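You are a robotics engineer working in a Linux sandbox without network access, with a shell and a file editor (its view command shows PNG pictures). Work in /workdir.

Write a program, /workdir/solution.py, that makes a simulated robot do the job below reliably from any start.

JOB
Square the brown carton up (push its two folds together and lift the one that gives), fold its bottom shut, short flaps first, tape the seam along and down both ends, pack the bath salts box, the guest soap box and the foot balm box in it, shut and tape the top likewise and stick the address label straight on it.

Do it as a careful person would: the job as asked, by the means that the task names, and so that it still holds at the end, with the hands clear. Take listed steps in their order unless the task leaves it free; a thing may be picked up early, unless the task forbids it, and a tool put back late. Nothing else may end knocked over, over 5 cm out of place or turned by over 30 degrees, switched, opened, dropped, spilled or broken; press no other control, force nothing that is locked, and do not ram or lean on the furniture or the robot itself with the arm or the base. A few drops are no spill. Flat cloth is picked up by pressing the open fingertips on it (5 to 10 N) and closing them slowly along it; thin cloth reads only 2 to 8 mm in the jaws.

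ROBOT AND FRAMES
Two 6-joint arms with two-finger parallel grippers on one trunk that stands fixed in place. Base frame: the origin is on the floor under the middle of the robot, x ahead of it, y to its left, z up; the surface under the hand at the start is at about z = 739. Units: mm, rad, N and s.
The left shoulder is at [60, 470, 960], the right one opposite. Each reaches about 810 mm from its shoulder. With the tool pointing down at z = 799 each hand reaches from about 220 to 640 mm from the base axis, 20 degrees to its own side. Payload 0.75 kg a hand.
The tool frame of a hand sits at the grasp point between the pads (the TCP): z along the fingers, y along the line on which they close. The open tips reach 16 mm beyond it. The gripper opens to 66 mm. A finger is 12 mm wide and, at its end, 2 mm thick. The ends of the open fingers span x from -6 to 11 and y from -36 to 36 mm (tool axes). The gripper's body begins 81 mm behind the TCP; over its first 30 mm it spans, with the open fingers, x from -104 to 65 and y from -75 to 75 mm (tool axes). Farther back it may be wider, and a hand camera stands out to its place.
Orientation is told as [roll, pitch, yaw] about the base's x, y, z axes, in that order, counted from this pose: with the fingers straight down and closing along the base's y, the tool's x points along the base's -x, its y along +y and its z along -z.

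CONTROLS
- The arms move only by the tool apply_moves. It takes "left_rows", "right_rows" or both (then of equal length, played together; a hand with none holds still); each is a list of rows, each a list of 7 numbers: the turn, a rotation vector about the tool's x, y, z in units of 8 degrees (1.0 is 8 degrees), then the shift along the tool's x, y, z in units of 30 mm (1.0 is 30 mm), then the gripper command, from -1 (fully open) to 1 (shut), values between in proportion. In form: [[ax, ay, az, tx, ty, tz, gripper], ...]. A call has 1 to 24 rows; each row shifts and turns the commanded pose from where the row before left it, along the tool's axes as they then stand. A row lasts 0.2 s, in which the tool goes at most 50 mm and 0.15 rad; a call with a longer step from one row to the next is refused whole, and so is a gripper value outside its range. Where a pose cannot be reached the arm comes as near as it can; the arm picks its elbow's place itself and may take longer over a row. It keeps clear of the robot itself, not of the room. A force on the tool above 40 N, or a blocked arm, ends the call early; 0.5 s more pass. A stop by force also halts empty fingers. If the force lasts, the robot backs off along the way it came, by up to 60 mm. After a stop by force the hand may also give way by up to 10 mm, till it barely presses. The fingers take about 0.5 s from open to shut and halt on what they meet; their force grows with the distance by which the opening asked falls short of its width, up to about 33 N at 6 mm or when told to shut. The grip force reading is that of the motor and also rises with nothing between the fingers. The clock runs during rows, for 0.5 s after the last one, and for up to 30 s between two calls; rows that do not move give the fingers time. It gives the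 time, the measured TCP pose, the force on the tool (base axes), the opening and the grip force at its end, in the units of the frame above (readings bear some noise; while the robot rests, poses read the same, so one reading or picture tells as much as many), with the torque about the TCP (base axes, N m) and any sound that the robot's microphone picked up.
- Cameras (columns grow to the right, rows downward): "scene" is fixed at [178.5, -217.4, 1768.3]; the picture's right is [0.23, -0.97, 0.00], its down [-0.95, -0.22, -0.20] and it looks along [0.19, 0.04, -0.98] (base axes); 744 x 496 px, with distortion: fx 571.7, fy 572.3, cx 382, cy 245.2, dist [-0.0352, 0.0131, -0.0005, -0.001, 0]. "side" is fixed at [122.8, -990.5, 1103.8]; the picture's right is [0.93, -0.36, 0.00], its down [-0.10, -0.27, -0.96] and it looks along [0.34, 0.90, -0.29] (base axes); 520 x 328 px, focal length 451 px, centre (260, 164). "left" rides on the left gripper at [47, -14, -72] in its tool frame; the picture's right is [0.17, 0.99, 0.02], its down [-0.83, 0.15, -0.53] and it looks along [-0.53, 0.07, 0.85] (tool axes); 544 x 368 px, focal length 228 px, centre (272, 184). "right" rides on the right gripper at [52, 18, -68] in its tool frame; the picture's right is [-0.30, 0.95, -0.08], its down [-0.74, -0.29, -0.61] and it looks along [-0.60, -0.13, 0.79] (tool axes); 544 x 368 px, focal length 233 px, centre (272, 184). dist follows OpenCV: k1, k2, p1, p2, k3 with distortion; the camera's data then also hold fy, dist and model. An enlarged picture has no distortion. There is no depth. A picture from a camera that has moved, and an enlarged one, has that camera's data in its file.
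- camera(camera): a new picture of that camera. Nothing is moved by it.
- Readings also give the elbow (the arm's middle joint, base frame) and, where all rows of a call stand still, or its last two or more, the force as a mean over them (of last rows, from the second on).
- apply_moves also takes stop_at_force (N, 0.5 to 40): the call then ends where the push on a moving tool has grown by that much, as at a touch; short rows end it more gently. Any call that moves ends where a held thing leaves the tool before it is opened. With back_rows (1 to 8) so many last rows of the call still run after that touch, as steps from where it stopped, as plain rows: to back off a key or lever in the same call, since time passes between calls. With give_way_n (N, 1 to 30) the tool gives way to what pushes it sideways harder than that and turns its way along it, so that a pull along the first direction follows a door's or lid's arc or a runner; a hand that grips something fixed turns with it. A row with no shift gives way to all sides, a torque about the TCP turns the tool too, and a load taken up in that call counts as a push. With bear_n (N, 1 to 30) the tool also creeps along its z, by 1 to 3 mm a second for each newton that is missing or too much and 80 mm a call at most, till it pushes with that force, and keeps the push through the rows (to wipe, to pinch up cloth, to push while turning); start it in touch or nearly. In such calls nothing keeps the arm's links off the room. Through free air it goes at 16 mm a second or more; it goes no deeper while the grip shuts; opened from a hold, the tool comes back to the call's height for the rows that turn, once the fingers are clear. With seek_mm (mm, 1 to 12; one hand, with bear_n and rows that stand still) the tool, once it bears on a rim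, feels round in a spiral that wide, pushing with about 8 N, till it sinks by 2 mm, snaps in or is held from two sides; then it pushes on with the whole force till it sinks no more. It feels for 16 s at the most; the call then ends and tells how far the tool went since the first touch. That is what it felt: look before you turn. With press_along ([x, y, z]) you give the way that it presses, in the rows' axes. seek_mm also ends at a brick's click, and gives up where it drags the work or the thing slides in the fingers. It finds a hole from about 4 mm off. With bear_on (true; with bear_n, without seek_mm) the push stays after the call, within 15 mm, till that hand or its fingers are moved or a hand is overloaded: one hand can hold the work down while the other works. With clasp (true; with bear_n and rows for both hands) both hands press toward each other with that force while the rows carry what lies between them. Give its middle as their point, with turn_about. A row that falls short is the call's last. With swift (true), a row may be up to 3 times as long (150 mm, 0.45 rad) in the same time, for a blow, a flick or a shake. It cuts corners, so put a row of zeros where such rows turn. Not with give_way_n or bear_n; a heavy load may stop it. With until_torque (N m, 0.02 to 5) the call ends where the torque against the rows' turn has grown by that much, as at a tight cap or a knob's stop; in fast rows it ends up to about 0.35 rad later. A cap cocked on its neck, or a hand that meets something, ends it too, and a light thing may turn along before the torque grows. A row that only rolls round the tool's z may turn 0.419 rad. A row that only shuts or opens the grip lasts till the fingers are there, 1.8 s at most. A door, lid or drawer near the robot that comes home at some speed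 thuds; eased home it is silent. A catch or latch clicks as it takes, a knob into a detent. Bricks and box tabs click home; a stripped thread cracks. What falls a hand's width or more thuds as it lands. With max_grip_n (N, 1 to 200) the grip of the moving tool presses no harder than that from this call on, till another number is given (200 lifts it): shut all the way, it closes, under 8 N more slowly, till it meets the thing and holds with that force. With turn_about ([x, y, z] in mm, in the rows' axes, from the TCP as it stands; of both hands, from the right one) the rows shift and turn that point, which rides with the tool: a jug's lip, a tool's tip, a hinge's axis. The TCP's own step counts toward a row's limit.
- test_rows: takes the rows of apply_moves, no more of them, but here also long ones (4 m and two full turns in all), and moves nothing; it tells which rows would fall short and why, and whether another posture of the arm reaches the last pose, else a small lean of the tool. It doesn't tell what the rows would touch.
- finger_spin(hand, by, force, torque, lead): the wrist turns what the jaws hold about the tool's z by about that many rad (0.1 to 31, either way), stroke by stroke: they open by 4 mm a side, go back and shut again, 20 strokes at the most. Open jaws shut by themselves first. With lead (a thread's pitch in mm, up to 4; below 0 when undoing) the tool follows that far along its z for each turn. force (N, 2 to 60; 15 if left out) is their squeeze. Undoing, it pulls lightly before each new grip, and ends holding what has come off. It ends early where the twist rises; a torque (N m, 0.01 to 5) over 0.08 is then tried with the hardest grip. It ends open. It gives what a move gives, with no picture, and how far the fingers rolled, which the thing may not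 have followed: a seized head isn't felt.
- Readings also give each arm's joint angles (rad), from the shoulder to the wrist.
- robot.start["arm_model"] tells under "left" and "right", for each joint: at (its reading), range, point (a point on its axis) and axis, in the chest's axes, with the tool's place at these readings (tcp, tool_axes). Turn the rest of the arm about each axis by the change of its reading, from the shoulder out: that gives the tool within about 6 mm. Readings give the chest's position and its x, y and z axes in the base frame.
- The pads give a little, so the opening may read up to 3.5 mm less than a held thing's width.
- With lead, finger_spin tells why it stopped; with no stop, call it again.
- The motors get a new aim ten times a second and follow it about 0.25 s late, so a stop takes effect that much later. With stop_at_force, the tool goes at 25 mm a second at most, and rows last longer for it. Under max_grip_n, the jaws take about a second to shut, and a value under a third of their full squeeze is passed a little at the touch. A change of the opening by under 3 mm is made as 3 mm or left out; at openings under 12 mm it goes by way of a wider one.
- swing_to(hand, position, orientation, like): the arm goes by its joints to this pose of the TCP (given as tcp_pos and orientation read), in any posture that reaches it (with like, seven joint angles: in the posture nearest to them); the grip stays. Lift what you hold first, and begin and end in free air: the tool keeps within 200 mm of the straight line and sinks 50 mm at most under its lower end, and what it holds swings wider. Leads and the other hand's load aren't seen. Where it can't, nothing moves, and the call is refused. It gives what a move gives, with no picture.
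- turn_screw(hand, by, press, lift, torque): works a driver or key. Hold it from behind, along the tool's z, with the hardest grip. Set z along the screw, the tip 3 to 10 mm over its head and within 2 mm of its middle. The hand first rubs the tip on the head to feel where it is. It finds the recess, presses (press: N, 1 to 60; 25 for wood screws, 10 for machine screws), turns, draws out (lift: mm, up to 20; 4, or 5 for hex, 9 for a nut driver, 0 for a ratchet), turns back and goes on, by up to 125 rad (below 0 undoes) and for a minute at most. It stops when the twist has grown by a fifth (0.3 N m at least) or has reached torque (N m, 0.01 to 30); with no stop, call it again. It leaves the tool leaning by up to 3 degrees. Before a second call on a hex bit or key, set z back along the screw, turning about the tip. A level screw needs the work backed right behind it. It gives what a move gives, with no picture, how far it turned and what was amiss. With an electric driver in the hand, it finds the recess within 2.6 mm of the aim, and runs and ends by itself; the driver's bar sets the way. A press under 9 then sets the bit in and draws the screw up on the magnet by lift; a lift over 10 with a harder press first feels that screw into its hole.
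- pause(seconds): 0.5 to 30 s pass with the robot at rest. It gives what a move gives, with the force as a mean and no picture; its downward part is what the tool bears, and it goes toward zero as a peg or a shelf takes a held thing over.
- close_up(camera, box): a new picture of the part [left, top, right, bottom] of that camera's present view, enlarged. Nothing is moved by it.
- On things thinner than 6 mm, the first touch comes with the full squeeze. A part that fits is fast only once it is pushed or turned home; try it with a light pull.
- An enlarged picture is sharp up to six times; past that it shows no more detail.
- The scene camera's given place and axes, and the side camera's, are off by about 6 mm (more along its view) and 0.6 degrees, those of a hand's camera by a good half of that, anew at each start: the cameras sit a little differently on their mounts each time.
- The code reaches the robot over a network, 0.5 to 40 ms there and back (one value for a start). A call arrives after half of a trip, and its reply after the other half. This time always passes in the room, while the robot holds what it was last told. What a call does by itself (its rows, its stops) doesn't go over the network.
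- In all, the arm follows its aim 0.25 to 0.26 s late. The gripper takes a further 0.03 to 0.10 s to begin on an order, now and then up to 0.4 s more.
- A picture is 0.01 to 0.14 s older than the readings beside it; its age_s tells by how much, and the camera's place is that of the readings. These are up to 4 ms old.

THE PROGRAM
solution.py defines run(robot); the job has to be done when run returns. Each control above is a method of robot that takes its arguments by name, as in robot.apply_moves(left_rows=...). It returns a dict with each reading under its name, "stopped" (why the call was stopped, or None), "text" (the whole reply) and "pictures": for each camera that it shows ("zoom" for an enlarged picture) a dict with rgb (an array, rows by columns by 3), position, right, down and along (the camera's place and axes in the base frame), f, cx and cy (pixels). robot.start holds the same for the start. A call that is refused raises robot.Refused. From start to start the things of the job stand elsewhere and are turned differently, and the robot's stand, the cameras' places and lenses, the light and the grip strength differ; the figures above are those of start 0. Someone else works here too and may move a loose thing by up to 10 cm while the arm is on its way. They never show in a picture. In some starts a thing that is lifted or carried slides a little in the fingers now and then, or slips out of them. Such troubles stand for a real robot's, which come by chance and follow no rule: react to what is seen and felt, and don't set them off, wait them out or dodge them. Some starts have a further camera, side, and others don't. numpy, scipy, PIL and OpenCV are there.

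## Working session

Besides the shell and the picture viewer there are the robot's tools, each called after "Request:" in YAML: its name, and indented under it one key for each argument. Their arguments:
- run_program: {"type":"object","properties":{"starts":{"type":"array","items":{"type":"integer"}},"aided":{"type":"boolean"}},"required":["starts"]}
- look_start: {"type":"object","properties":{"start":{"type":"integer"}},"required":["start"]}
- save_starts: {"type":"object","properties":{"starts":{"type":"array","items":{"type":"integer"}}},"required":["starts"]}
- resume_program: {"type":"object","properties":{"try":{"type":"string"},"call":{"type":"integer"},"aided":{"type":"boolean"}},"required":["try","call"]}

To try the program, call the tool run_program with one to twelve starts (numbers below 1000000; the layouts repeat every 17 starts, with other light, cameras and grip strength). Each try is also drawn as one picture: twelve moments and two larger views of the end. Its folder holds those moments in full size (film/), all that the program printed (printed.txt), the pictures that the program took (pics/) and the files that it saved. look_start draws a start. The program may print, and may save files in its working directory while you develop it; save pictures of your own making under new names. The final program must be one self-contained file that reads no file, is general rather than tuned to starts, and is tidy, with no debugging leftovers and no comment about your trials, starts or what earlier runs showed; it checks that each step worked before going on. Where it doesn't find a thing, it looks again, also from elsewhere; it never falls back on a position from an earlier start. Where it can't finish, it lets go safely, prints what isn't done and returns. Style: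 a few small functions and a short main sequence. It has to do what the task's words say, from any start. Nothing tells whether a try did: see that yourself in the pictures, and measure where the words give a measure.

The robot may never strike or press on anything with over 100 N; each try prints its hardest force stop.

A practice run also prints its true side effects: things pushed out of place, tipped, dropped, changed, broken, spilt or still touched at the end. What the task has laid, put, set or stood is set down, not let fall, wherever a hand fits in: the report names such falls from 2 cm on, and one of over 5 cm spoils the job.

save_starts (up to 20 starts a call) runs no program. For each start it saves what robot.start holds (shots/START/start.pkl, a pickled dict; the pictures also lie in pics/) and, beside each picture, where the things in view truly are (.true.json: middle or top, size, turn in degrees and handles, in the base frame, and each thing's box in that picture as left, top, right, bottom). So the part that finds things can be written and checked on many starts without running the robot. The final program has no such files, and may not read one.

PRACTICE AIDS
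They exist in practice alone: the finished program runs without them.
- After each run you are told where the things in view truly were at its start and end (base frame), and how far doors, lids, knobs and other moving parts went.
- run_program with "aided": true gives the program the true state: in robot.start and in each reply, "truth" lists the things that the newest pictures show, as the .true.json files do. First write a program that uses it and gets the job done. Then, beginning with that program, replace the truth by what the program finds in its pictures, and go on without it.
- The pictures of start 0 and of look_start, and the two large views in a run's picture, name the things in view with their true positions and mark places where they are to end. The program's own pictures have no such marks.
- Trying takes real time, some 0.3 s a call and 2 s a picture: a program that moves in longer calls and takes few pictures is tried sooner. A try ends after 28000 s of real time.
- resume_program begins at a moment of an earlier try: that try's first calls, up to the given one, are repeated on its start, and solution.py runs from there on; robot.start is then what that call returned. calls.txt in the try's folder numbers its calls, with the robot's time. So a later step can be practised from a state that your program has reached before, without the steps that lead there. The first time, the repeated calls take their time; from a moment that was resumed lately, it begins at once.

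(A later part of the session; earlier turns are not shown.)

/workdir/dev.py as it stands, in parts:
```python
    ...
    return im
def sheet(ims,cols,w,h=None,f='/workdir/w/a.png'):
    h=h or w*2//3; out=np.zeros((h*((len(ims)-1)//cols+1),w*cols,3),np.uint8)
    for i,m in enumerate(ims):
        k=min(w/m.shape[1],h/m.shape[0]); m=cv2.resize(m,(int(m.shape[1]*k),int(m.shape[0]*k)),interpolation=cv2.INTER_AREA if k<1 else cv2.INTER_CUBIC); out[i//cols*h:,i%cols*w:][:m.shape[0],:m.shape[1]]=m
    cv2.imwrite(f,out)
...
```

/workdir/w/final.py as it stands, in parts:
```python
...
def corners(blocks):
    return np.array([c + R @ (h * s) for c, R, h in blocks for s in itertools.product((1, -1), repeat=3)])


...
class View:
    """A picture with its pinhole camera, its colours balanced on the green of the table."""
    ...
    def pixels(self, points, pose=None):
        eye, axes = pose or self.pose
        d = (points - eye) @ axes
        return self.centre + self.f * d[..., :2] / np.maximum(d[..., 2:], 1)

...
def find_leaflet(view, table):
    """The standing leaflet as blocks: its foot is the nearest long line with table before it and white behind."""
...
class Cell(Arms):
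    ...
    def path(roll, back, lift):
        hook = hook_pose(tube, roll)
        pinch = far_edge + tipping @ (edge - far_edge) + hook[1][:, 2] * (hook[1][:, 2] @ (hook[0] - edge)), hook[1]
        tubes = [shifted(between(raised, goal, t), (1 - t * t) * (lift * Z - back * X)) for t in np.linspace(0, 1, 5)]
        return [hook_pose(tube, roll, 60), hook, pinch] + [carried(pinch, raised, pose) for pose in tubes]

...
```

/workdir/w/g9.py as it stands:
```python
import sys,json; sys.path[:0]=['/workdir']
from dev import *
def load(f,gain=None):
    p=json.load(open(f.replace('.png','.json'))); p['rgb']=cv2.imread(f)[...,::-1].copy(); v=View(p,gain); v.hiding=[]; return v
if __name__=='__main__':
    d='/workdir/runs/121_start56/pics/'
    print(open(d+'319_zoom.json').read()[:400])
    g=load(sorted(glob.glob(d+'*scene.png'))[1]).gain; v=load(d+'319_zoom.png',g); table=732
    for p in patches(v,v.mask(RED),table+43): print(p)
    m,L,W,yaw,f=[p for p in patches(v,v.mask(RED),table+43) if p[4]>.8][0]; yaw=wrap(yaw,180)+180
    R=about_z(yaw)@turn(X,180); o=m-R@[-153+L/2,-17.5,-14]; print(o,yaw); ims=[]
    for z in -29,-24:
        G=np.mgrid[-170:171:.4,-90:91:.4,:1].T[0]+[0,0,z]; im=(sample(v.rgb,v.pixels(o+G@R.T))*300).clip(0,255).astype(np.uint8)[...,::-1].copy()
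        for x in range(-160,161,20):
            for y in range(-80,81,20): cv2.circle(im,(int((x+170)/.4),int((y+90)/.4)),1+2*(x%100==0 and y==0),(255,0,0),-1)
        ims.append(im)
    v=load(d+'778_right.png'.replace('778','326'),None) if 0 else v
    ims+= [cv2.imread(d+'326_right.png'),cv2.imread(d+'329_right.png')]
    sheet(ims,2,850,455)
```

```bash
cd /workdir && ls && wc -l src/*.py && cat w/whole.py && cat w/t35.py && grep -n "def " src/c3_find.py src/g_square.py
```

```text
__pycache__
all.sh
build.py
dev.py
dry.py
ex.py
fitk.py
last.sh
lay.py
lg.sh
lib0.py
mont.py
pics
rm.py
rs.sh
runs
shots
solution.py
src
start0
sub.py
w
   195 src/a1_geom.py
    49 src/a2_solids.py
   215 src/b_arms.py
   183 src/c1_sight.py
    39 src/c2_carton.py
   214 src/c3_find.py
    67 src/d_calibrate.py
   141 src/e_cell.py
    93 src/f_boxes.py
   291 src/g_square.py
   233 src/h_flaps.py
   298 src/i_tape.py
   111 src/j_flip.py
   102 src/k_pack.py
   100 src/l_label.py
    31 src/m_main.py
  2362 total
import sys; sys.path.insert(0,'/workdir')
from dev import *
def body(b): steps(b)
run=harness(body)
import sys,json; sys.path[:0]=['/workdir','/workdir/w']
from g9 import *
W=pickle.load(open('/workdir/w/wholes.pkl','rb'))
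for k in range(17):
    o=[]
    for s in sorted(W):
        if s%17==k:
            p,pose,t=W[s]; v=View(p); v.pose=pose; b=find_leaflet(v,t)
            if b:
                foot=b[0][0]-96.5*b[0][1][:,0]; o.append('%d:(%d,%d,%d)'%(s,foot[0],foot[1],bearing(b[0][1][:,0])))
            else: o.append('%d:-'%s)
    print(k,*o)
src/c3_find.py:5:def patches(view, mask, height, smooth=3):
src/c3_find.py:17:def flat_mask(view):
src/c3_find.py:21:def find_flat(view, table):
src/c3_find.py:25:            def slot(a):
src/c3_find.py:38:def filled(view, mask, gap_mm):
src/c3_find.py:44:def pale(view):
src/c3_find.py:53:def find_box(view, name, floor):
src/c3_find.py:73:def hull(shape, pixels):
src/c3_find.py:77:def refind_box(view, name, box, floor):
src/c3_find.py:86:    def model(x):
src/c3_find.py:95:def disc(pose, middle, radius, low, high, count):
src/c3_find.py:104:def gun_blocks(pose):
src/c3_find.py:109:def refind_gun(view, gun):
src/c3_find.py:111:    def pose(x):
src/c3_find.py:121:def fit_gun(view, pose, guess, doubt):
src/c3_find.py:125:    def scenery(x):
src/c3_find.py:137:def find_fallen_gun(view, table):
src/c3_find.py:143:            def pose(x):
src/c3_find.py:152:def find_gun(view, table):
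src/c3_find.py:162:def label_blocks(pose, droop=0):
src/c3_find.py:172:def refind_label(view, label, droop=0):
src/c3_find.py:181:def find_label(view, height, expected=None, droop=0):
src/c3_find.py:190:def find_leaflet(view, table):
src/c3_find.py:202:def find_table(view, table):
src/c3_find.py:207:    def edge(yaw, grid):
src/g_square.py:8:def flat_block(frame, rim=0):
src/g_square.py:12:def flat_frame(cell, flat):
src/g_square.py:16:def pin_pose(frame, axes, inward=0, height=0):
src/g_square.py:21:def pin_axes(cell, frame):
src/g_square.py:23:    def room(axes):
src/g_square.py:31:def fold_pose(frame, angle, out=0):
src/g_square.py:38:def squaring_room(cell, flat):
src/g_square.py:45:def squaring_margins(cell, flat):
src/g_square.py:56:def squaring_spot(cell):
src/g_square.py:58:    def margins(flat):
src/g_square.py:67:def see_lying(cell, angles, flat):
src/g_square.py:80:def shove(cell, goal):
src/g_square.py:94:    def margins(option):
src/g_square.py:110:def slide_flat(cell):
src/g_square.py:127:def lies_still(cell):
src/g_square.py:132:def pin_ledge(cell, axes):
src/g_square.py:134:    def press():
src/g_square.py:153:def slip_under(cell, frame):
src/g_square.py:172:def raise_fold(cell, frame):
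src/g_square.py:185:def lift_fold(cell):
src/g_square.py:208:def hook_pose(tube, roll, out=0):
src/g_square.py:216:def stand_up(cell, goal):
src/g_square.py:223:    def path(roll, back, lift):
src/g_square.py:229:    def margins(way):
src/g_square.py:250:def push_square(cell):
src/g_square.py:255:    def push(angle, out=CARD):
src/g_square.py:267:def set_down(cell):
src/g_square.py:281:def square_up(cell):
```

```bash
cd /workdir && cat src/c3_find.py
```

```text
# ---------------------------------------------------------------- finding the things

def patches(view, mask, height, smooth=3):
    """The patches of a mask as rectangles on a level plane, the largest first: middle, length, width, yaw, fill."""
    mask = cv2.morphologyEx(mask.astype(np.uint8), cv2.MORPH_OPEN, np.ones((smooth, smooth)))
    found = []
    for contour in cv2.findContours(mask, cv2.RETR_EXTERNAL, cv2.CHAIN_APPROX_SIMPLE)[0]:
        ground = view.points(contour[:, 0], height)[:, :2].astype(np.float32)
        middle, (a, b), yaw = cv2.minAreaRect(ground)
        if a * b > 150 and 150 < middle[0] < 1000 and abs(middle[1]) < 900:
            found.append((np.r_[middle, height], max(a, b), min(a, b), yaw + 90 * (b > a), cv2.contourArea(ground) / (a * b)))
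    return sorted(found, key=lambda p: -p[1] * p[2] * p[4])


def flat_mask(view):
    return view.mask(BROWN[:4] + (0.33,))


def find_flat(view, table):
    """x, y and yaw of the flat carton's lower long wall."""
    for middle, length, width, yaw, fill in patches(view, flat_mask(view), table + 8, 5):
        if abs(length - 370) < 30 and abs(width - 252) < 30 and fill > 0.6:
            def slot(a):
                return sample(view.bright, view.pixels(middle + np.mgrid[-42:-29, -110:111:44, :1].T[0, [0, 5]] @ about_z(a).T)).min(1).sum()
            yaw = wrap(min(yaw, yaw + 180, key=slot))
            return fit(lambda x: [(view, view.pose, lying(*x[:2], table, x[2]).blocks(), flat_mask(view))],
                       np.r_[(middle - 75 * heading(yaw))[:2], yaw], [20, 20, 5], (12, 6))[0]


BOXES = {"guest soap": ((66, 26, 0.25, 1, 0.25), (80, 52, 30)),
         "bath salts": ((268, 35, 0.22, 1, 0.1), (110, 52, 40)),
         "foot balm": ((181, 22, 0.32, 1, 0.2), (75, 40, 36))}
RED, AMBER, WHITE, GREEN = (0, 17, 0.5, 1, 0.12), (37, 18, 0.3, 1, 0.12), (0, 180, 0, 0.2, 0), (150, 35, 0.09, 0.36, 0.2)


def filled(view, mask, gap_mm):
    """A mask with the gaps up to some width and the holes in it closed."""
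    dot = cv2.getStructuringElement(cv2.MORPH_ELLIPSE, (view.span(gap_mm),) * 2)
    return ndimage.binary_fill_holes(cv2.morphologyEx(mask.astype(np.uint8), cv2.MORPH_CLOSE, dot))


def pale(view):
    """Where the picture shows white paper."""
    blue = view.rgb[..., 2]
    small = cv2.resize(blue, None, fx=1 / 8, fy=1 / 8, interpolation=cv2.INTER_AREA)
    around = cv2.resize(ndimage.percentile_filter(small, 55, min(view.span(25), 41)), blue.shape[::-1])
    overexposed = (view.rgb / view.gain).min(-1) > 0.8
    return (view.vivid < 0.3) & (blue > 1.18 * around) & (overexposed | ~view.mask(GREEN))


def find_box(view, name, floor):
    """A box as a block whose x runs along its top: by the white field in its colour or, on another face, by that alone."""
    colour, size = BOXES[name]
    rated = []
    fields = filled(view, pale(view), 6) & ~((view.vivid > 0.32) & (view.bright > 0.2))
    for middle, length, width, yaw, fill in patches(view, fields, floor + size[2], 5):
        if 0.74 < length / size[0] < 1.16 and 0.6 < width / size[1] < 1.2 and fill > 0.75:
            near = view.pixels(middle + np.mgrid[-1:1:41j, -1:1:41j, :1].T[0] * [length / 2 + 12, width / 2 + 12, 0] @ about_z(yaw).T)
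            votes = {other: sample(view.mask(BOXES[other][0]), near).mean() for other in BOXES}
            rated.append((2 * votes[name] - sum(votes.values()), middle, yaw, size))
    faces = [filled(view, view.mask(colour) & (view.vivid > vivid), 6) for vivid in (0, 0.3, 0.4)]
    for middle, length, width, yaw, fill in (patch for mask in faces for patch in patches(view, mask, floor + 30, 5)):
        for sides in np.array(size)[[[0, 1, 2], [0, 2, 1]]]:
            slant = np.abs(about_z(yaw).T @ unit(view.pose[0] - middle)) * sides[2]
            off = norm([length, width] - sides[:2] - slant[:2])
            rated.append((0.03 - off / 700 - (fill < 0.75), middle, yaw, sides))
    vote, middle, yaw, sides = max(rated, key=lambda r: r[0], default=(0,) * 4)
    return (np.r_[middle[:2], floor + sides[2] / 2], about_z(yaw), np.array(sides) / 2) if vote > 0.01 else None


def hull(shape, pixels):
    return cv2.fillConvexPoly(np.zeros(shape, np.uint8), cv2.convexHull(pixels.astype(np.int32)), 1)


def refind_box(view, name, box, floor):
    """A box that stands about where it stood, with its true size; a part of its outline will do."""
    near = hull(view.hue.shape, view.pixels(corners([(*box[:2], box[2] + [16, 16, 2])])))
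    coloured = cv2.morphologyEx(near * view.mask(BOXES[name][0]), cv2.MORPH_OPEN, np.ones((3, 3)))
    if not coloured.any():
        return None
    glare = near * (view.rgb[..., 0] > 0.95 * view.rgb[..., 1]) * (view.bright > 0.9 * np.median(view.bright[coloured > 0]))
    masks = [hull(near.shape, cv2.findNonZero(m)) for m in (coloured, near * ndimage.binary_propagation(coloured, mask=glare))]

    def model(x):
        return np.r_[x[:2], floor + x[3] * box[2][2] + x[4]], about_z(x[2]), x[3] * box[2]

    x, seen = max((fit(lambda x: [(view, view.pose, [model(x)], mask)], [*box[0][:2], bearing(box[1][:, 0]), scale, 0],
                       [8, 8, 8, 0.05, 3], (16, 7, 3), step=3) for mask in masks for scale in (0.95, 1.05)), key=lambda r: r[1][0])
    refind_box.dbg = x, seen, model(x), masks[1]  # DEV
    return model([*x[:4], 0]) if seen[0] > 0.55 else None


def disc(pose, middle, radius, low, high, count):
    return [block(pose[0] + pose[1] @ middle, pose[1] @ about_z(180 * i / count),
                  *(np.array([radius, radius * np.tan(np.pi / 2 / count), 0]) * s + z * Z for s, z in ((-1, low), (1, high))))
            for i in range(count)]


ROLL, ROLLER = np.array([38, 9, 0]), np.array([142, -51, 0])


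def gun_blocks(pose):
    return ([block(*pose, [-153, -29, -14], [-26, -6, 14]), block(*pose, [80, -63, -29], [154, -5, 29])]
            + disc(pose, ROLL, 53, -29, 29, 4))


def refind_gun(view, gun):
    """The tape gun that lies about where it lay, by its red handle and hub."""
    def pose(x):
        return np.r_[x[:2], gun[0][2]], about_z(x[2])

    mask = view.mask(RED)
    x, seen = fit(lambda x: [(view, view.pose, gun_blocks(pose(x))[:1] + disc(pose(x), ROLL, 37, 23, 25, 9), mask)],
                  [*gun[0][:2], bearing(gun[1][:, 0])], [20, 20, 10], (12, 5), step=4)
    refind_gun.dbg = x, seen  # DEV
    return pose(x) if seen[0] > 0.45 else None


def fit_gun(view, pose, guess, doubt):
    """Fit pose(numbers) to the gun's red and amber parts, some of which its grey side plate hides."""
    mask, arms = view.mask(AMBER) | view.mask(RED), view.hiding

    def scenery(x):
        gun = pose(x)
        view.hiding = arms + [block(*gun, [-30, -62, -30], [150, 35, -26])]
        handle, tape = gun_blocks(gun)[0], block(gun[0] + gun[1] @ ROLLER, gun[1] @ about_z(117), [0, 11, -24], [100, 12, 24])
        return [(view, view.pose, [handle, tape] + disc(gun, ROLL, 53, -24, 24, 9) + disc(gun, ROLLER, 12, -24, 24, 4), mask)]

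    x, seen = fit(scenery, guess, doubt, (20, 8, 4))
    fit_gun.dbg = scenery(x)[0][2]  # DEV
    view.hiding = arms
    return x, seen[0]


def find_fallen_gun(view, table):
    """The pose of the tape gun if it lies on its other side or stands on edge; its handle is a long red patch."""
    rests = (turn(X, 180), 29), (about_y(-20) @ turn(X, -90), 48), (about_y(-7) @ turn(X, 90), 46)
    rated = [(0.45, None)]
    for middle, length, width, yaw, _ in patches(view, view.mask(RED), table + 30):
        for (attitude, height), end in itertools.product(rests, (0, 180)) if 70 < length < 170 and 15 < width < 50 else ():
            def pose(x):
                return np.r_[x[:2], table + height], about_z(x[2]) @ attitude

            x, seen = fit_gun(view, pose, [*(middle + about_z(yaw + end) @ attitude @ [95, 18, 0])[:2], yaw + end], [15, 15, 8])
            find_fallen_gun.dbg = getattr(find_fallen_gun, "dbg", []) + [(height, end, x, seen, fit_gun.dbg)]  # DEV
            rated.append((seen, pose(x)))
    return max(rated, key=lambda r: r[0])[1]


def find_gun(view, table):
    """The pose of the tape gun as it lies on its side: x runs from the handle to the roller. The widest red thing is its hub."""
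    mask, ground = view.mask(RED), np.mgrid[150:950:2, -950:500:2, :1].T[0] + (table + 53) * Z
    radius = 2 * ndimage.distance_transform_edt(ndimage.binary_fill_holes(sample(mask, view.pixels(ground)) > 0.5))
    hub, handle = ground.reshape(-1, 3)[radius.argmax()], np.mgrid[-150:-30:10, -33:-1:3, :1].T[0]
    gun = max(((hub - R @ ROLL - 24 * Z, R) for R in map(about_z, range(0, 360, 2))),
              key=lambda gun: sample(mask, view.pixels(gun[0] + handle @ gun[1].T)).mean())
    return (radius.max() > 27 and refind_gun(view, gun)) or find_fallen_gun(view, table)


def label_blocks(pose, droop=0):
    """The label; held by one end, it droops."""
    at, blocks = pose[0] - 57 * pose[1][:, 0], []
    for length, share in (24, 0), (20, 0.45), (25, 0.8), (45, 1):
        R = pose[1] @ about_y(share * droop)
        blocks.append(block(at, R, [0, -38, -0.2], [length, 38, 0.2]))
        at = at + length * R[:, 0]
    return blocks


def refind_label(view, label, droop=0):
    """The label where it about is; a part of its outline will do."""
    mask, height = filled(view, pale(view), 5), label[0][2]
    x, seen = fit(lambda x: [(view, view.pose, label_blocks((np.r_[x[:2], height], about_z(x[2])), droop), mask)],
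                  [*label[0][:2], bearing(label[1][:, 0])], [10, 10, 5], (6 + droop / 2, 6, 3), step=3)
    refind_label.dbg = seen  # DEV
    return (np.r_[x[:2], height], about_z(wrap(x[2], 180))) if seen[0] > 0.3 else None


def find_label(view, height, expected=None, droop=0):
    """The pose of the address label at a height: x runs along it, away from the robot. Where it is expected, glare may border on it."""
    for middle, length, width, yaw, fill in patches(view, filled(view, pale(view), 5), height, view.span(16)):
        if 100 - droop < length < 128 and abs(width - 76) < 12 and fill > 0.8:
            label = middle + droop / 2 * heading(wrap(yaw, 180)), about_z(wrap(yaw, 180))
            return refind_label(view, label, droop) or label
    return expected and refind_label(view, expected, droop)


def find_leaflet(view, table):
    """The standing leaflet as blocks: its foot is the nearest long line with table before it and white behind."""
    green, white, rated = view.mask(GREEN), view.mask(WHITE[:4] + (0.5,)) & ~view.mask(GREEN), []
    for yaw in range(-36, 37, 3):
        grid = np.mgrid[480:900:4, -900:500:10, table:table + 1].T[0] @ about_z(yaw).T
        before, behind = (sample(m, view.pixels(grid + d * heading(yaw))) for m, d in ((green, -8), (white, 8)))
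        score = ndimage.uniform_filter1d(before * behind, 42, axis=0, mode="constant") - np.arange(grid.shape[1]) / 400
        rated.append((score.max(), grid.reshape(-1, 3)[score.argmax()], about_z(yaw)))
    score, *foot = max(rated, key=lambda r: r[0])
    return [block(*foot, [d, -215, 0], [193 - d, 215, 2.76 * (d + 32)]) for d in (0, 32, 64) if score > 0.2]


def find_table(view, table):
    """The table's front and left edges, each as its inward direction and its distance: lines with green behind them only."""
    green = view.mask(GREEN)
    bare = ~green & (view.bright > 0.03) & (view.vivid < 0.36)

    def edge(yaw, grid):
        before, behind, beyond = (sample(mask, view.pixels((grid.T[0] + [d, 0, table]) @ about_z(yaw).T))
                                  for mask, d in ((bare, -6), (green, 6), (green, -20)))
        score = (before * behind - beyond).mean(0)
        return score.max(), yaw, grid[0, score.argmax(), 0, 0]

    front = max(edge(yaw, np.mgrid[120:420:3, -560:400:8, :1]) for yaw in range(-24, 25))
    return [(heading(yaw), distance) for _, yaw, distance in (front, edge(front[1] - 90, np.mgrid[-700:-200:3, 250:750:8, :1]))]
```

```bash
cd /workdir && sed -n 1,130p src/g_square.py && cat src/e_cell.py src/f_boxes.py
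```

```text
# ---------------------------------------------------------------- squaring the carton up

GYRATION = 150


def flat_block(frame, rim=0):
    return block(*frame, [-110 - rim, -127 - rim, 0], [260 + rim, 127 + rim, 14])


def flat_frame(cell, flat):
    return np.array([*flat[:2], cell.table]), about_z(flat[2])


def pin_pose(frame, axes, inward=0, height=0):
    """Left fingertips on the strip by which the lower near flap sticks out from under the upper one."""
    return tips_at(frame[0] + frame[1] @ [-32, inward - 125, height], frame[1] @ axes)


def pin_axes(cell, frame):
    """The room that the left hand has for that at best, and how it then leans."""
    def room(axes):
        pose = pin_pose(frame, axes)
        return min(gap(hand_blocks("left", pose, 0), TRUNK) - 12, *cell.margins("left", [pose], cell.obstacles(*BOXES), 0))

    leans = (turn(X, a) @ turn(Y, -b) @ DOWN for a, b in ((28, 30), (28, 18), (28, 38), (38, 24)))
    return max(((room(axes), axes) for axes in leans), key=lambda r: r[0])


def fold_pose(frame, angle, out=0):
    """The right hand's lower finger under the fold that gives, as it rises on its arc."""
    dx, dz = (np.interp(angle, [0, 15, 56], v) for v in ([-14, -14, -8], [1.5, -10, -8]))
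    place = np.array([LONG / 2 + WIDE * cos(angle) + dx + out, -15, WIDE * sin(angle) + dz]) + about_y(35) @ [-33, 0, 0]
    return tips_at(frame[0] + frame[1] @ place, frame[1] @ leaning(-X, 35, 90))


def squaring_room(cell, flat):
    """The room that it takes to slide the carton to a place and to open it there."""
    frame = flat_frame(cell, flat)
    return ([flat_block(flat_frame(cell, f), 8) for f in np.linspace(cell.flat, flat, 5)] + lying(*flat[:2], cell.table, flat[2], 50).blocks()
            + hand_blocks("left", pin_pose(frame, pin_axes(cell, frame)[1])) + hand_blocks("right", fold_pose(frame, 0, 28)))


def squaring_margins(cell, flat):
    """The room that both hands have at the flat carton."""
    frame, fixed = flat_frame(cell, flat), cell.obstacles("gun", *BOXES)
    yield cell.on_table(frame[0] + frame[1] @ [-25, -125, 0]) + 5
    yield gap([flat_block(frame)], fixed) + 8
    hook = hook_pose(lying(*flat[:2], cell.table, flat[2], 20), 90, 60)
    yield min(gap(hand_blocks("right", hook), fixed) - 12, 3 * (bearing(outward("right", hook[0])) - flat[2] - 107))
    yield pin_axes(cell, frame)[0] - 4
    yield from cell.margins("right", [fold_pose(frame, 0, 28), fold_pose(frame, 50)], fixed)


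def squaring_spot(cell):
    """The nearest place where both hands can get at the flat carton."""
    def margins(flat):
        yield from squaring_margins(cell, flat)
        yield gap([flat_block(flat_frame(cell, f)) for f in np.linspace(cell.flat, flat, 7)[1:]], cell.obstacles("gun", *BOXES)) + 12

    spots = sorted(map(np.array, itertools.product(range(390, 511, 10), range(-290, -40, 10), range(-130, -54, 5))),
                   key=lambda f: norm((f - cell.flat) * [1, 1, 4]))
    return best(spots, margins, 14, "open the carton")


def see_lying(cell, angles, flat):
    """Find the carton again as it lies on its front wall, opened by about one of some angles."""
    view = cell.eyes.around(lying(*flat[:2], cell.table, flat[2], 45).middle, 290)
    mask = view.mask(BROWN)
    x, seen = max((fit(lambda x: [(view, view.pose, lying(*x[:2], cell.table, *x[2:]).blocks(), mask)],
                       [*flat, angle], [30, 30, 8, 20 if angle > 2 else 0.1], (30, 12, 5)) for angle in angles),
                  key=lambda result: result[1][0])
    if seen[0] < 0.5:
        return None
    cell.flat, cell.carton = x[:3], lying(*x[:2], cell.table, *x[2:])
    return cell.carton


def shove(cell, goal):
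    """Push the flat carton at that place of its rim from which it gets nearest to a goal."""
    (origin, R), (target, T), options = flat_frame(cell, cell.flat), flat_frame(cell, goal), []
    wanted = R.T @ (target + 75 * T[:, 0] - origin) - 75 * X + GYRATION * np.radians(goal[2] - cell.flat[2]) * Z
    for inward, depth, width in (Y, 127, 185), (-Y, 127, 185), (X, 185, 127), (-X, 185, 127):
        for offset in np.linspace(-1, 1, 7) * (width - 30):
            motion = inward + offset / GYRATION * Z
            travel = min(wanted @ motion, 80)
            point = origin + R @ (75 * X - (depth + 7) * inward + offset * np.cross(inward, Z) + 10 * X * abs(inward[1]) + 4 * Z)
            options += [(wanted @ unit(motion), 66 * (offset == 0), [
                eased("right", tips_at(point + R @ inward * d + h * Z, leaning(R @ inward, tilt, roll)))
                for d, h in ((-12, 40), (-12, 0), (travel, 0), (travel - 12, 0), (travel - 12, 50))]) for tilt in (0, -24) for roll in (0, 180)]
    options.sort(key=lambda option: -option[0])

    def margins(option):
        yield from cell.margins("right", option[2], cell.obstacles("trunk"), option[1])
        yield gap(hand_blocks("right", option[2][1], option[1]), TRUNK) - 16

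    _, width, path = best((o for o in options if o[0] > 1), margins, 6, "slide the flat carton")
    cell.reach(right=path, right_width=width, height=900)
    cell.arrive(right=path[1])
    cell.move(right=[cell.leading("right", pose) for pose in path[2:]], speed=60)
    arm, push = tips_of(path[1]) - origin - 75 * R[:, 0], tips_of(path[3]) - tips_of(path[1])
    swivel = np.cross(arm, push)[2] / (GYRATION ** 2 + np.cross(arm, unit(push))[2] ** 2)
    middle = origin + 75 * R[:, 0] + push - swivel * np.cross(arm, unit(push))[2] * unit(push)
    yaw = cell.flat[2] + np.degrees(swivel)
    cell.say("shove", R.T @ arm, R.T @ push)  # DEV
    return np.r_[(middle - 75 * heading(yaw))[:2], yaw]


def slide_flat(cell):
    """Make room, and slide the flat carton to where it can be opened."""
    for _ in range(12):
        ready = min(squaring_margins(cell, cell.flat)) > 4
        goal = cell.flat if ready else squaring_spot(cell)
        needed = squaring_room(cell, goal) + working_room(cell.workplace)
        clear_boxes(cell, needed)
        clear_gun(cell, needed)
        if ready:
            return
        expected = shove(cell, goal)
        if see_lying(cell, [2], expected) is None:
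            cell.flat = cell.seek("flat carton", lambda v: find_flat(v, cell.table), flat_frame(cell, goal)[0], 380)
        cell.angles("shoved", goal, expected, cell.flat)  # DEV
    raise Failed("the flat carton would not slide")


def lies_still(cell):
    before = cell.flat
    return see_lying(cell, [2], before) is not None and norm(cell.flat - before) < 18



# ---------------------------------------------------------------- the robot at its table

LOOKOUTS = ("left", 400), ("left", 150), ("right", -200), ("right", -470), ("right", -700)


def best(options, margins, enough, what):
    """The first option whose margins (mm or degrees) are all enough, else the one with the widest."""
    widest, choice = -np.inf, None
    for option in options:
        least = np.inf
        for margin in margins(option):
            least = min(least, margin)
            if least <= widest:
                break
        if least > widest:
            widest, choice = least, option
        if widest >= enough:
            break
    if widest < -5:
        raise NoRoom(f"there is no room to {what}")
    return choice


class Cell(Arms):
    """The arms, their eyes and what has been seen."""

    def __init__(self, robot):
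        super().__init__(robot)
        self.eyes, self.table, self.edges = Eyes(self), TABLE, None
        self.flat = self.carton = self.gun = self.gun_home = self.gun_hold = self.label = self.workplace = None
        self.solids = {"trunk": TRUNK}

    def obstacles(self, *but):
        return [b for name, blocks in self.solids.items() if name not in but for b in blocks]

    def on_table(self, point):
        return min(inward @ point - distance for inward, distance in self.edges)

    def margins(self, hand, path, obstacles, width=66):
        """The room that a hand has on a path: in its joints, to the obstacles and over the table."""
        yield best_posture(hand, path)[1] + 5
        for pose in path:
            blocks = hand_blocks(hand, pose, width)
            yield min(gap(blocks, obstacles), min(c[2] - np.abs(R[2]) @ h for c, R, h in blocks[8:]) - self.table + 5)

    def park(self, *hands):
        if goals := {h: PARK[h] for h in hands or HANDS if norm(self.aim[h][0] - PARK[h][0]) > 1}:
            self.reach(**goals)

    def seek(self, what, finder, near, radius):
        """Look for a thing; failing that, again with the free arms out of the way, then with their cameras."""
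        found, free = finder(self.eyes.around(near, radius)), [hand for hand in HANDS if not self.push[hand].any()]
        if found is None and free:
            self.park(*free)
            found = finder(self.eyes.around(near, radius + 120))
        for hand, y in sorted(LOOKOUTS, key=lambda lookout: abs(lookout[1] - near[1])):
            if found is None and hand in free:
                self.reach(**{hand: tips_at([np.clip(near[0] - 130, 300, 420), y, 1040], DOWN)})
                found = finder(self.eyes.look(hand))
                self.park(hand)
        if found is None:
            raise Unseen(f"the {what} is not to be seen")
        return found

    def see_box(self, name):
        near, radius = (self.solids[name][0][0], 200) if self.solids.get(name) else (np.array([450, 110, self.table]), 340)
        self.solids[name] = [self.seek(name + " box", lambda v: find_box(v, name, self.table), near, radius)]
        return self.solids[name][0]

    def see_gun(self):
        near, radius = (self.gun[0], 260) if self.solids.get("gun") else (np.array([520, -520, self.table]), 360)
        self.gun = self.seek("tape gun", lambda v: find_gun(v, self.table), near, radius)
        self.solids["gun"] = gun_blocks(self.gun)

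    def holds(self, hand):
        return self.grip[hand] == 1 and self.width(hand) > 1

    def holds_gun(self):
        return self.holds("right") and self.solids.get("gun") == []

    def see_label(self, near, radius):
        self.label = self.seek("address label", lambda v: find_label(v, self.table + 75), near, radius)
        self.solids["feeder"] = [block(*self.label, [-33, -60, -75], [85, 60, 0]), block(*self.label, [-57, -38, -1], [57, 38, 0])]


def survey(cell):
    """Calibrate arms and cameras on the flat carton, then find everything else."""
    cameras = {h: (R.T @ (eye - p), R.T @ axes) for h in HANDS
               for (p, R), (eye, axes) in [(cell.pose(h), View(cell.robot.start["pictures"][h], 1).pose)]}
    cell.park()
    whole = cell.eyes.look()
    flat = cell.seek("flat carton", lambda v: find_flat(v, TABLE), np.array([450, -230, TABLE]), 380)
    middle = lying(*flat[:2], TABLE, flat[2]).middle
    views = [cell.eyes.around(middle, 250)]
    for hand in HANDS:
        for q in viewpoints(hand, cameras[hand], middle, cell.joints(hand)):
            cell.reach(**{hand: forward(hand, q)}, height=980)
            views.append(cell.eyes.look(hand))
        cell.park(hand)
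    cell.flat, cell.table = calibrate(cell, cell.eyes, views, flat)
    whole.pose = corrected(whole, cell.eyes.mount["scene"], None)
    cell.edges, cell.solids["leaflet"] = find_table(whole, cell.table), find_leaflet(whole, cell.table)
    cell.see_gun()
    cell.gun_home = cell.gun
    cell.see_label(np.array([560, 120, cell.table]), 300)
    for name in BOXES:
        cell.see_box(name)


def let_go(cell):
    """Set down what the hands hold, unless it slips out first, and take them out of the way."""
    regardless = contextlib.suppress(Mishap)
    with regardless:
        cell.bear("left", 0)
    if cell.holds_gun():
        with regardless:
            put_gun(cell, cell.gun)
    cell.push = {hand: 0 * Z for hand in HANDS}
    for hand in filter(cell.holds, HANDS):
        with regardless:
            cell.shift(**{hand: (cell.table + 10 - cell.tips(hand)[2]) * Z}, stop_at_force=12)
    cell.jaws(left=66, right=66)
    cell.shift(70 * Z, 70 * Z)
    with regardless:
        cell.park()


def persistent(step):
    """Makes a step, which has to begin with a look at its things, start anew after a mishap."""
    def repeated(cell, *arguments):
        for _ in range(4):
            try:
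                return step(cell, *arguments)
            except Mishap:
                cell.say("MISHAP", step.__name__, traceback.format_exc().split("\n")[-2], re.findall(r", in (\w+)", traceback.format_exc())[1:])  # DEV
                let_go(cell)
        return step(cell, *arguments)

    return repeated


# ---------------------------------------------------------------- moving the boxes

BOX_GRIP = 12


def box_grasp(box, tilt, roll, side):
    """Fingers across a box, leaning along it by tilt. If they also lean sideways, they draw it out till they are upright."""
    middle, R, half = box
    tips, axes = middle + (half[2] - 20) * Z, leaning(R[:, 0], tilt, roll)
    return [tips_at(tips, turn(R[:, 0], side) @ axes), tips_at(tips - 60 * sin(side) * R[:, 1], axes)]


def carried(pose, old, new):
    """Where a pose gets to that rides along with a thing."""
    R = new[1] @ old[1].T
    return new[0] + R @ (pose[0] - old[0]), R @ pose[1]


def grasps(box):
    return [box_grasp(box, tilt, roll, side) for side in (0, 10, -10, 18, -18) for tilt in (0, 15, -15, 30, -30) for roll in (0, 180)]


def pick_box(cell, hand, name, plan):
    """Lift a box. plan(box) gives the hand's path, from the grasp and the pose to lift from on; the box as last seen and that path are returned."""
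    for again in range(6):
        before, box = cell.solids[name], cell.see_box(name)
        grasp = plan(box)[0]
        cell.reach(**{hand: [shifted(grasp, 70 * Z), grasp], hand + "_width": 66}, height=980)
        box = refind_box(cell.eyes.look(hand), name, box, cell.table) or (again and norm(box[0] - before[0][0]) < 2 and box)
        if box:
            path = plan(box)
            if norm(rotvec(path[0][1].T @ grasp[1])) > 20:
                cell.reach(**{hand: [shifted(path[0], 70 * Z), path[0]]}, height=900)
            cell.arrive(**{hand: shifted(path[0], 32 * Z)})
            cell.arrive(**{hand: path[0]}, speed=80)
            cell.jaws(force=BOX_GRIP, rest=5, **{hand: 0})
            cell.solids[name] = []
            cell.move(**{hand: [shifted(cell.leading(hand, path[1]), h * Z) for h in (0, 0, 0, 110)]})
            if cell.width(hand) > 1.5 * box[2][1]:
                return box, path
            cell.solids[name] = [box]
            cell.jaws(**{hand: 66})
        cell.park(hand)
    raise Failed(f"the {name} box could not be picked up")


def lower_box(cell, hand, pose):
    """Set a held box down where the hand has this pose, and let go."""
    cell.arrive(**{hand: shifted(pose, 14 * Z)}, within=3)
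    for _ in range(3):
        height = cell.pose(hand)[0][2]
        cell.shift(**{hand: -min(height - pose[0][2] + 5, 16) * Z}, speed=40)
        if cell.pose(hand)[0][2] < pose[0][2] + 1 or height - cell.pose(hand)[0][2] < 1:
            break
    cell.jaws(**{hand: 66})


@persistent
def move_box(cell, name, spots, keep_clear, also=lambda spot: ()):
    """Carry a box with the left hand to the best of some places (x, y, yaw)."""
    others, chosen = cell.obstacles(name), {}

    def plan(box):
        def place_margins(spot):
            yield min(map(cell.on_table, corners([spot]))) / 2 + 10
            yield gap([spot], others + keep_clear) - 15
            yield from also(spot)
            yield from cell.margins("left", [shifted(carried(grasp[1], drawn, spot), h * Z) for h in (110, 0)], others)

        grasp = best(grasps(box), lambda g: cell.margins("left", [shifted(g[0], 70 * Z), g[0], shifted(g[1], 110 * Z)], others), 7, f"grasp the {name} box")
        drawn = shifted(box, tips_of(grasp[1]) - tips_of(grasp[0]))
        chosen["spot"] = best(((np.array([x, y, box[0][2]]), about_z(yaw), box[2]) for x, y, yaw in spots),
                              place_margins, 12, f"put the {name} box")
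        return grasp + [carried(grasp[1], drawn, chosen["spot"])]

    cell.park("right")
    place = pick_box(cell, "left", name, plan)[1][2]
    cell.reach([shifted(place, 110 * Z), place], height=900)
    lower_box(cell, "left", place)
    cell.shift(90 * Z)
    cell.solids[name] = [chosen["spot"]]


def clear_boxes(cell, needed, *but):
    """Set aside the boxes that stand where room is needed."""
    spots = sorted(itertools.product(range(260, 600, 20), range(120, 460, 20), range(0, 360, 45)),
                   key=lambda s: np.hypot(s[0] - 380, s[1] - 250))
    for name in sorted(filter(cell.solids.get, BOXES), key=lambda name: -cell.solids[name][0][0][1]):
        for _ in range(3):
            if name not in but and gap(cell.solids[name], needed) < 15:
                move_box(cell, name, spots, needed)
```

```bash
cd /workdir && export OMP_NUM_THREADS=1 && time python3 w/t35.py
```

```text
0 17:(664,-259,9) 34:(668,-258,9) 51:(659,-249,9) 68:(668,-258,9) 85:(668,-258,9)
1 18:(716,-190,0) 35:(712,-190,0) 52:(704,-180,0) 69:(711,-193,3) 86:(707,-193,3)
2 19:(664,-277,-9) 36:(660,-276,-9) 53:(680,-279,-9) 70:(666,-267,-9) 87:(664,-277,-9)
3 20:(745,-158,12) 37:(741,-159,12) 54:(759,-158,14) 71:(741,-159,12) 88:(745,-158,12)
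4 21:(663,-265,-3) 38:(663,-265,-3) 55:(660,-260,0) 72:(655,-254,-3) 89:(663,-265,-3)
5 22:(749,-199,-9) 39:(749,-199,-9) 56:(764,-212,-9) 73:(752,-210,-9) 90:(534,32,-14)
6 23:(774,-131,-6) 40:(773,-141,-6) 57:(780,-152,-6) 74:(776,-151,-6) 91:(773,-141,-6)
7 24:(736,-227,9) 41:(736,-227,9) 58:(734,-222,12) 75:(719,-220,9) 92:(736,-227,9)
8 25:(686,2,12) 42:(676,10,12) 59:(673,4,14) 76:(751,-192,14) 93:(680,11,12)
9 26:(680,-330,-9) 43:(682,-320,-9) 60:(682,-320,-9) 77:(663,-337,-9)
10 27:(695,-336,-3) 44:(691,-336,-3) 61:(704,-350,0) 78:(684,-340,0)
11 28:(637,-406,-18) 45:(637,-406,-18) 62:(630,-415,-18) 79:(648,-410,-18)
12 29:(768,-100,0) 46:(768,-100,0) 63:(772,-100,0) 80:(768,-110,0)
13 30:(730,-257,-14) 47:(730,-257,-14) 64:(734,-258,-14) 81:(736,-248,-12)
14 31:(707,-327,18) 48:(764,-306,21) 65:(703,-328,18) 82:(719,-312,21)
15 32:(660,-232,-21) 49:(656,-230,-21) 66:(660,-232,-21) 83:(672,-247,-21)
16 33:(710,-127,-3) 50:(714,-127,-3) 67:(718,-127,-3) 84:(710,-127,-3)
real	0m5.893s
user	0m5.697s
sys	0m0.391s
```

```bash
cd /workdir && export OMP_NUM_THREADS=1 && cat > w/t36.py <<'E'
import sys,json; sys.path[:0]=['/workdir','/workdir/w']
from g9 import *
W=pickle.load(open('/workdir/w/wholes.pkl','rb'))
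ims=[]
for s in map(int,sys.argv[1:]):
    p,pose,t=W[s]; v=View(p); v.pose=pose; b=find_leaflet(v,t)
    im=np.ascontiguousarray(p['rgb']).copy()
    for bl in b[:1]:
        c=corners([bl]); c=c[c[:,2]<t+1]
        px=v.pixels(c).astype(np.int32)
        cv2.polylines(im,[cv2.convexHull(px)],True,(255,0,0),1)
    cv2.putText(im,str(s),(10,30),0,1,(255,255,0),2)
    ims.append(im)
while len(ims)%2: ims.append(ims[0]*0)
cv2.imwrite('/workdir/w/a.png',np.vstack([np.hstack(ims[i:i+2]) for i in range(0,len(ims),2)])[...,::-1])
E
python3 w/t36.py 90 73 93 76 48 31
```

```text
(no output)
```

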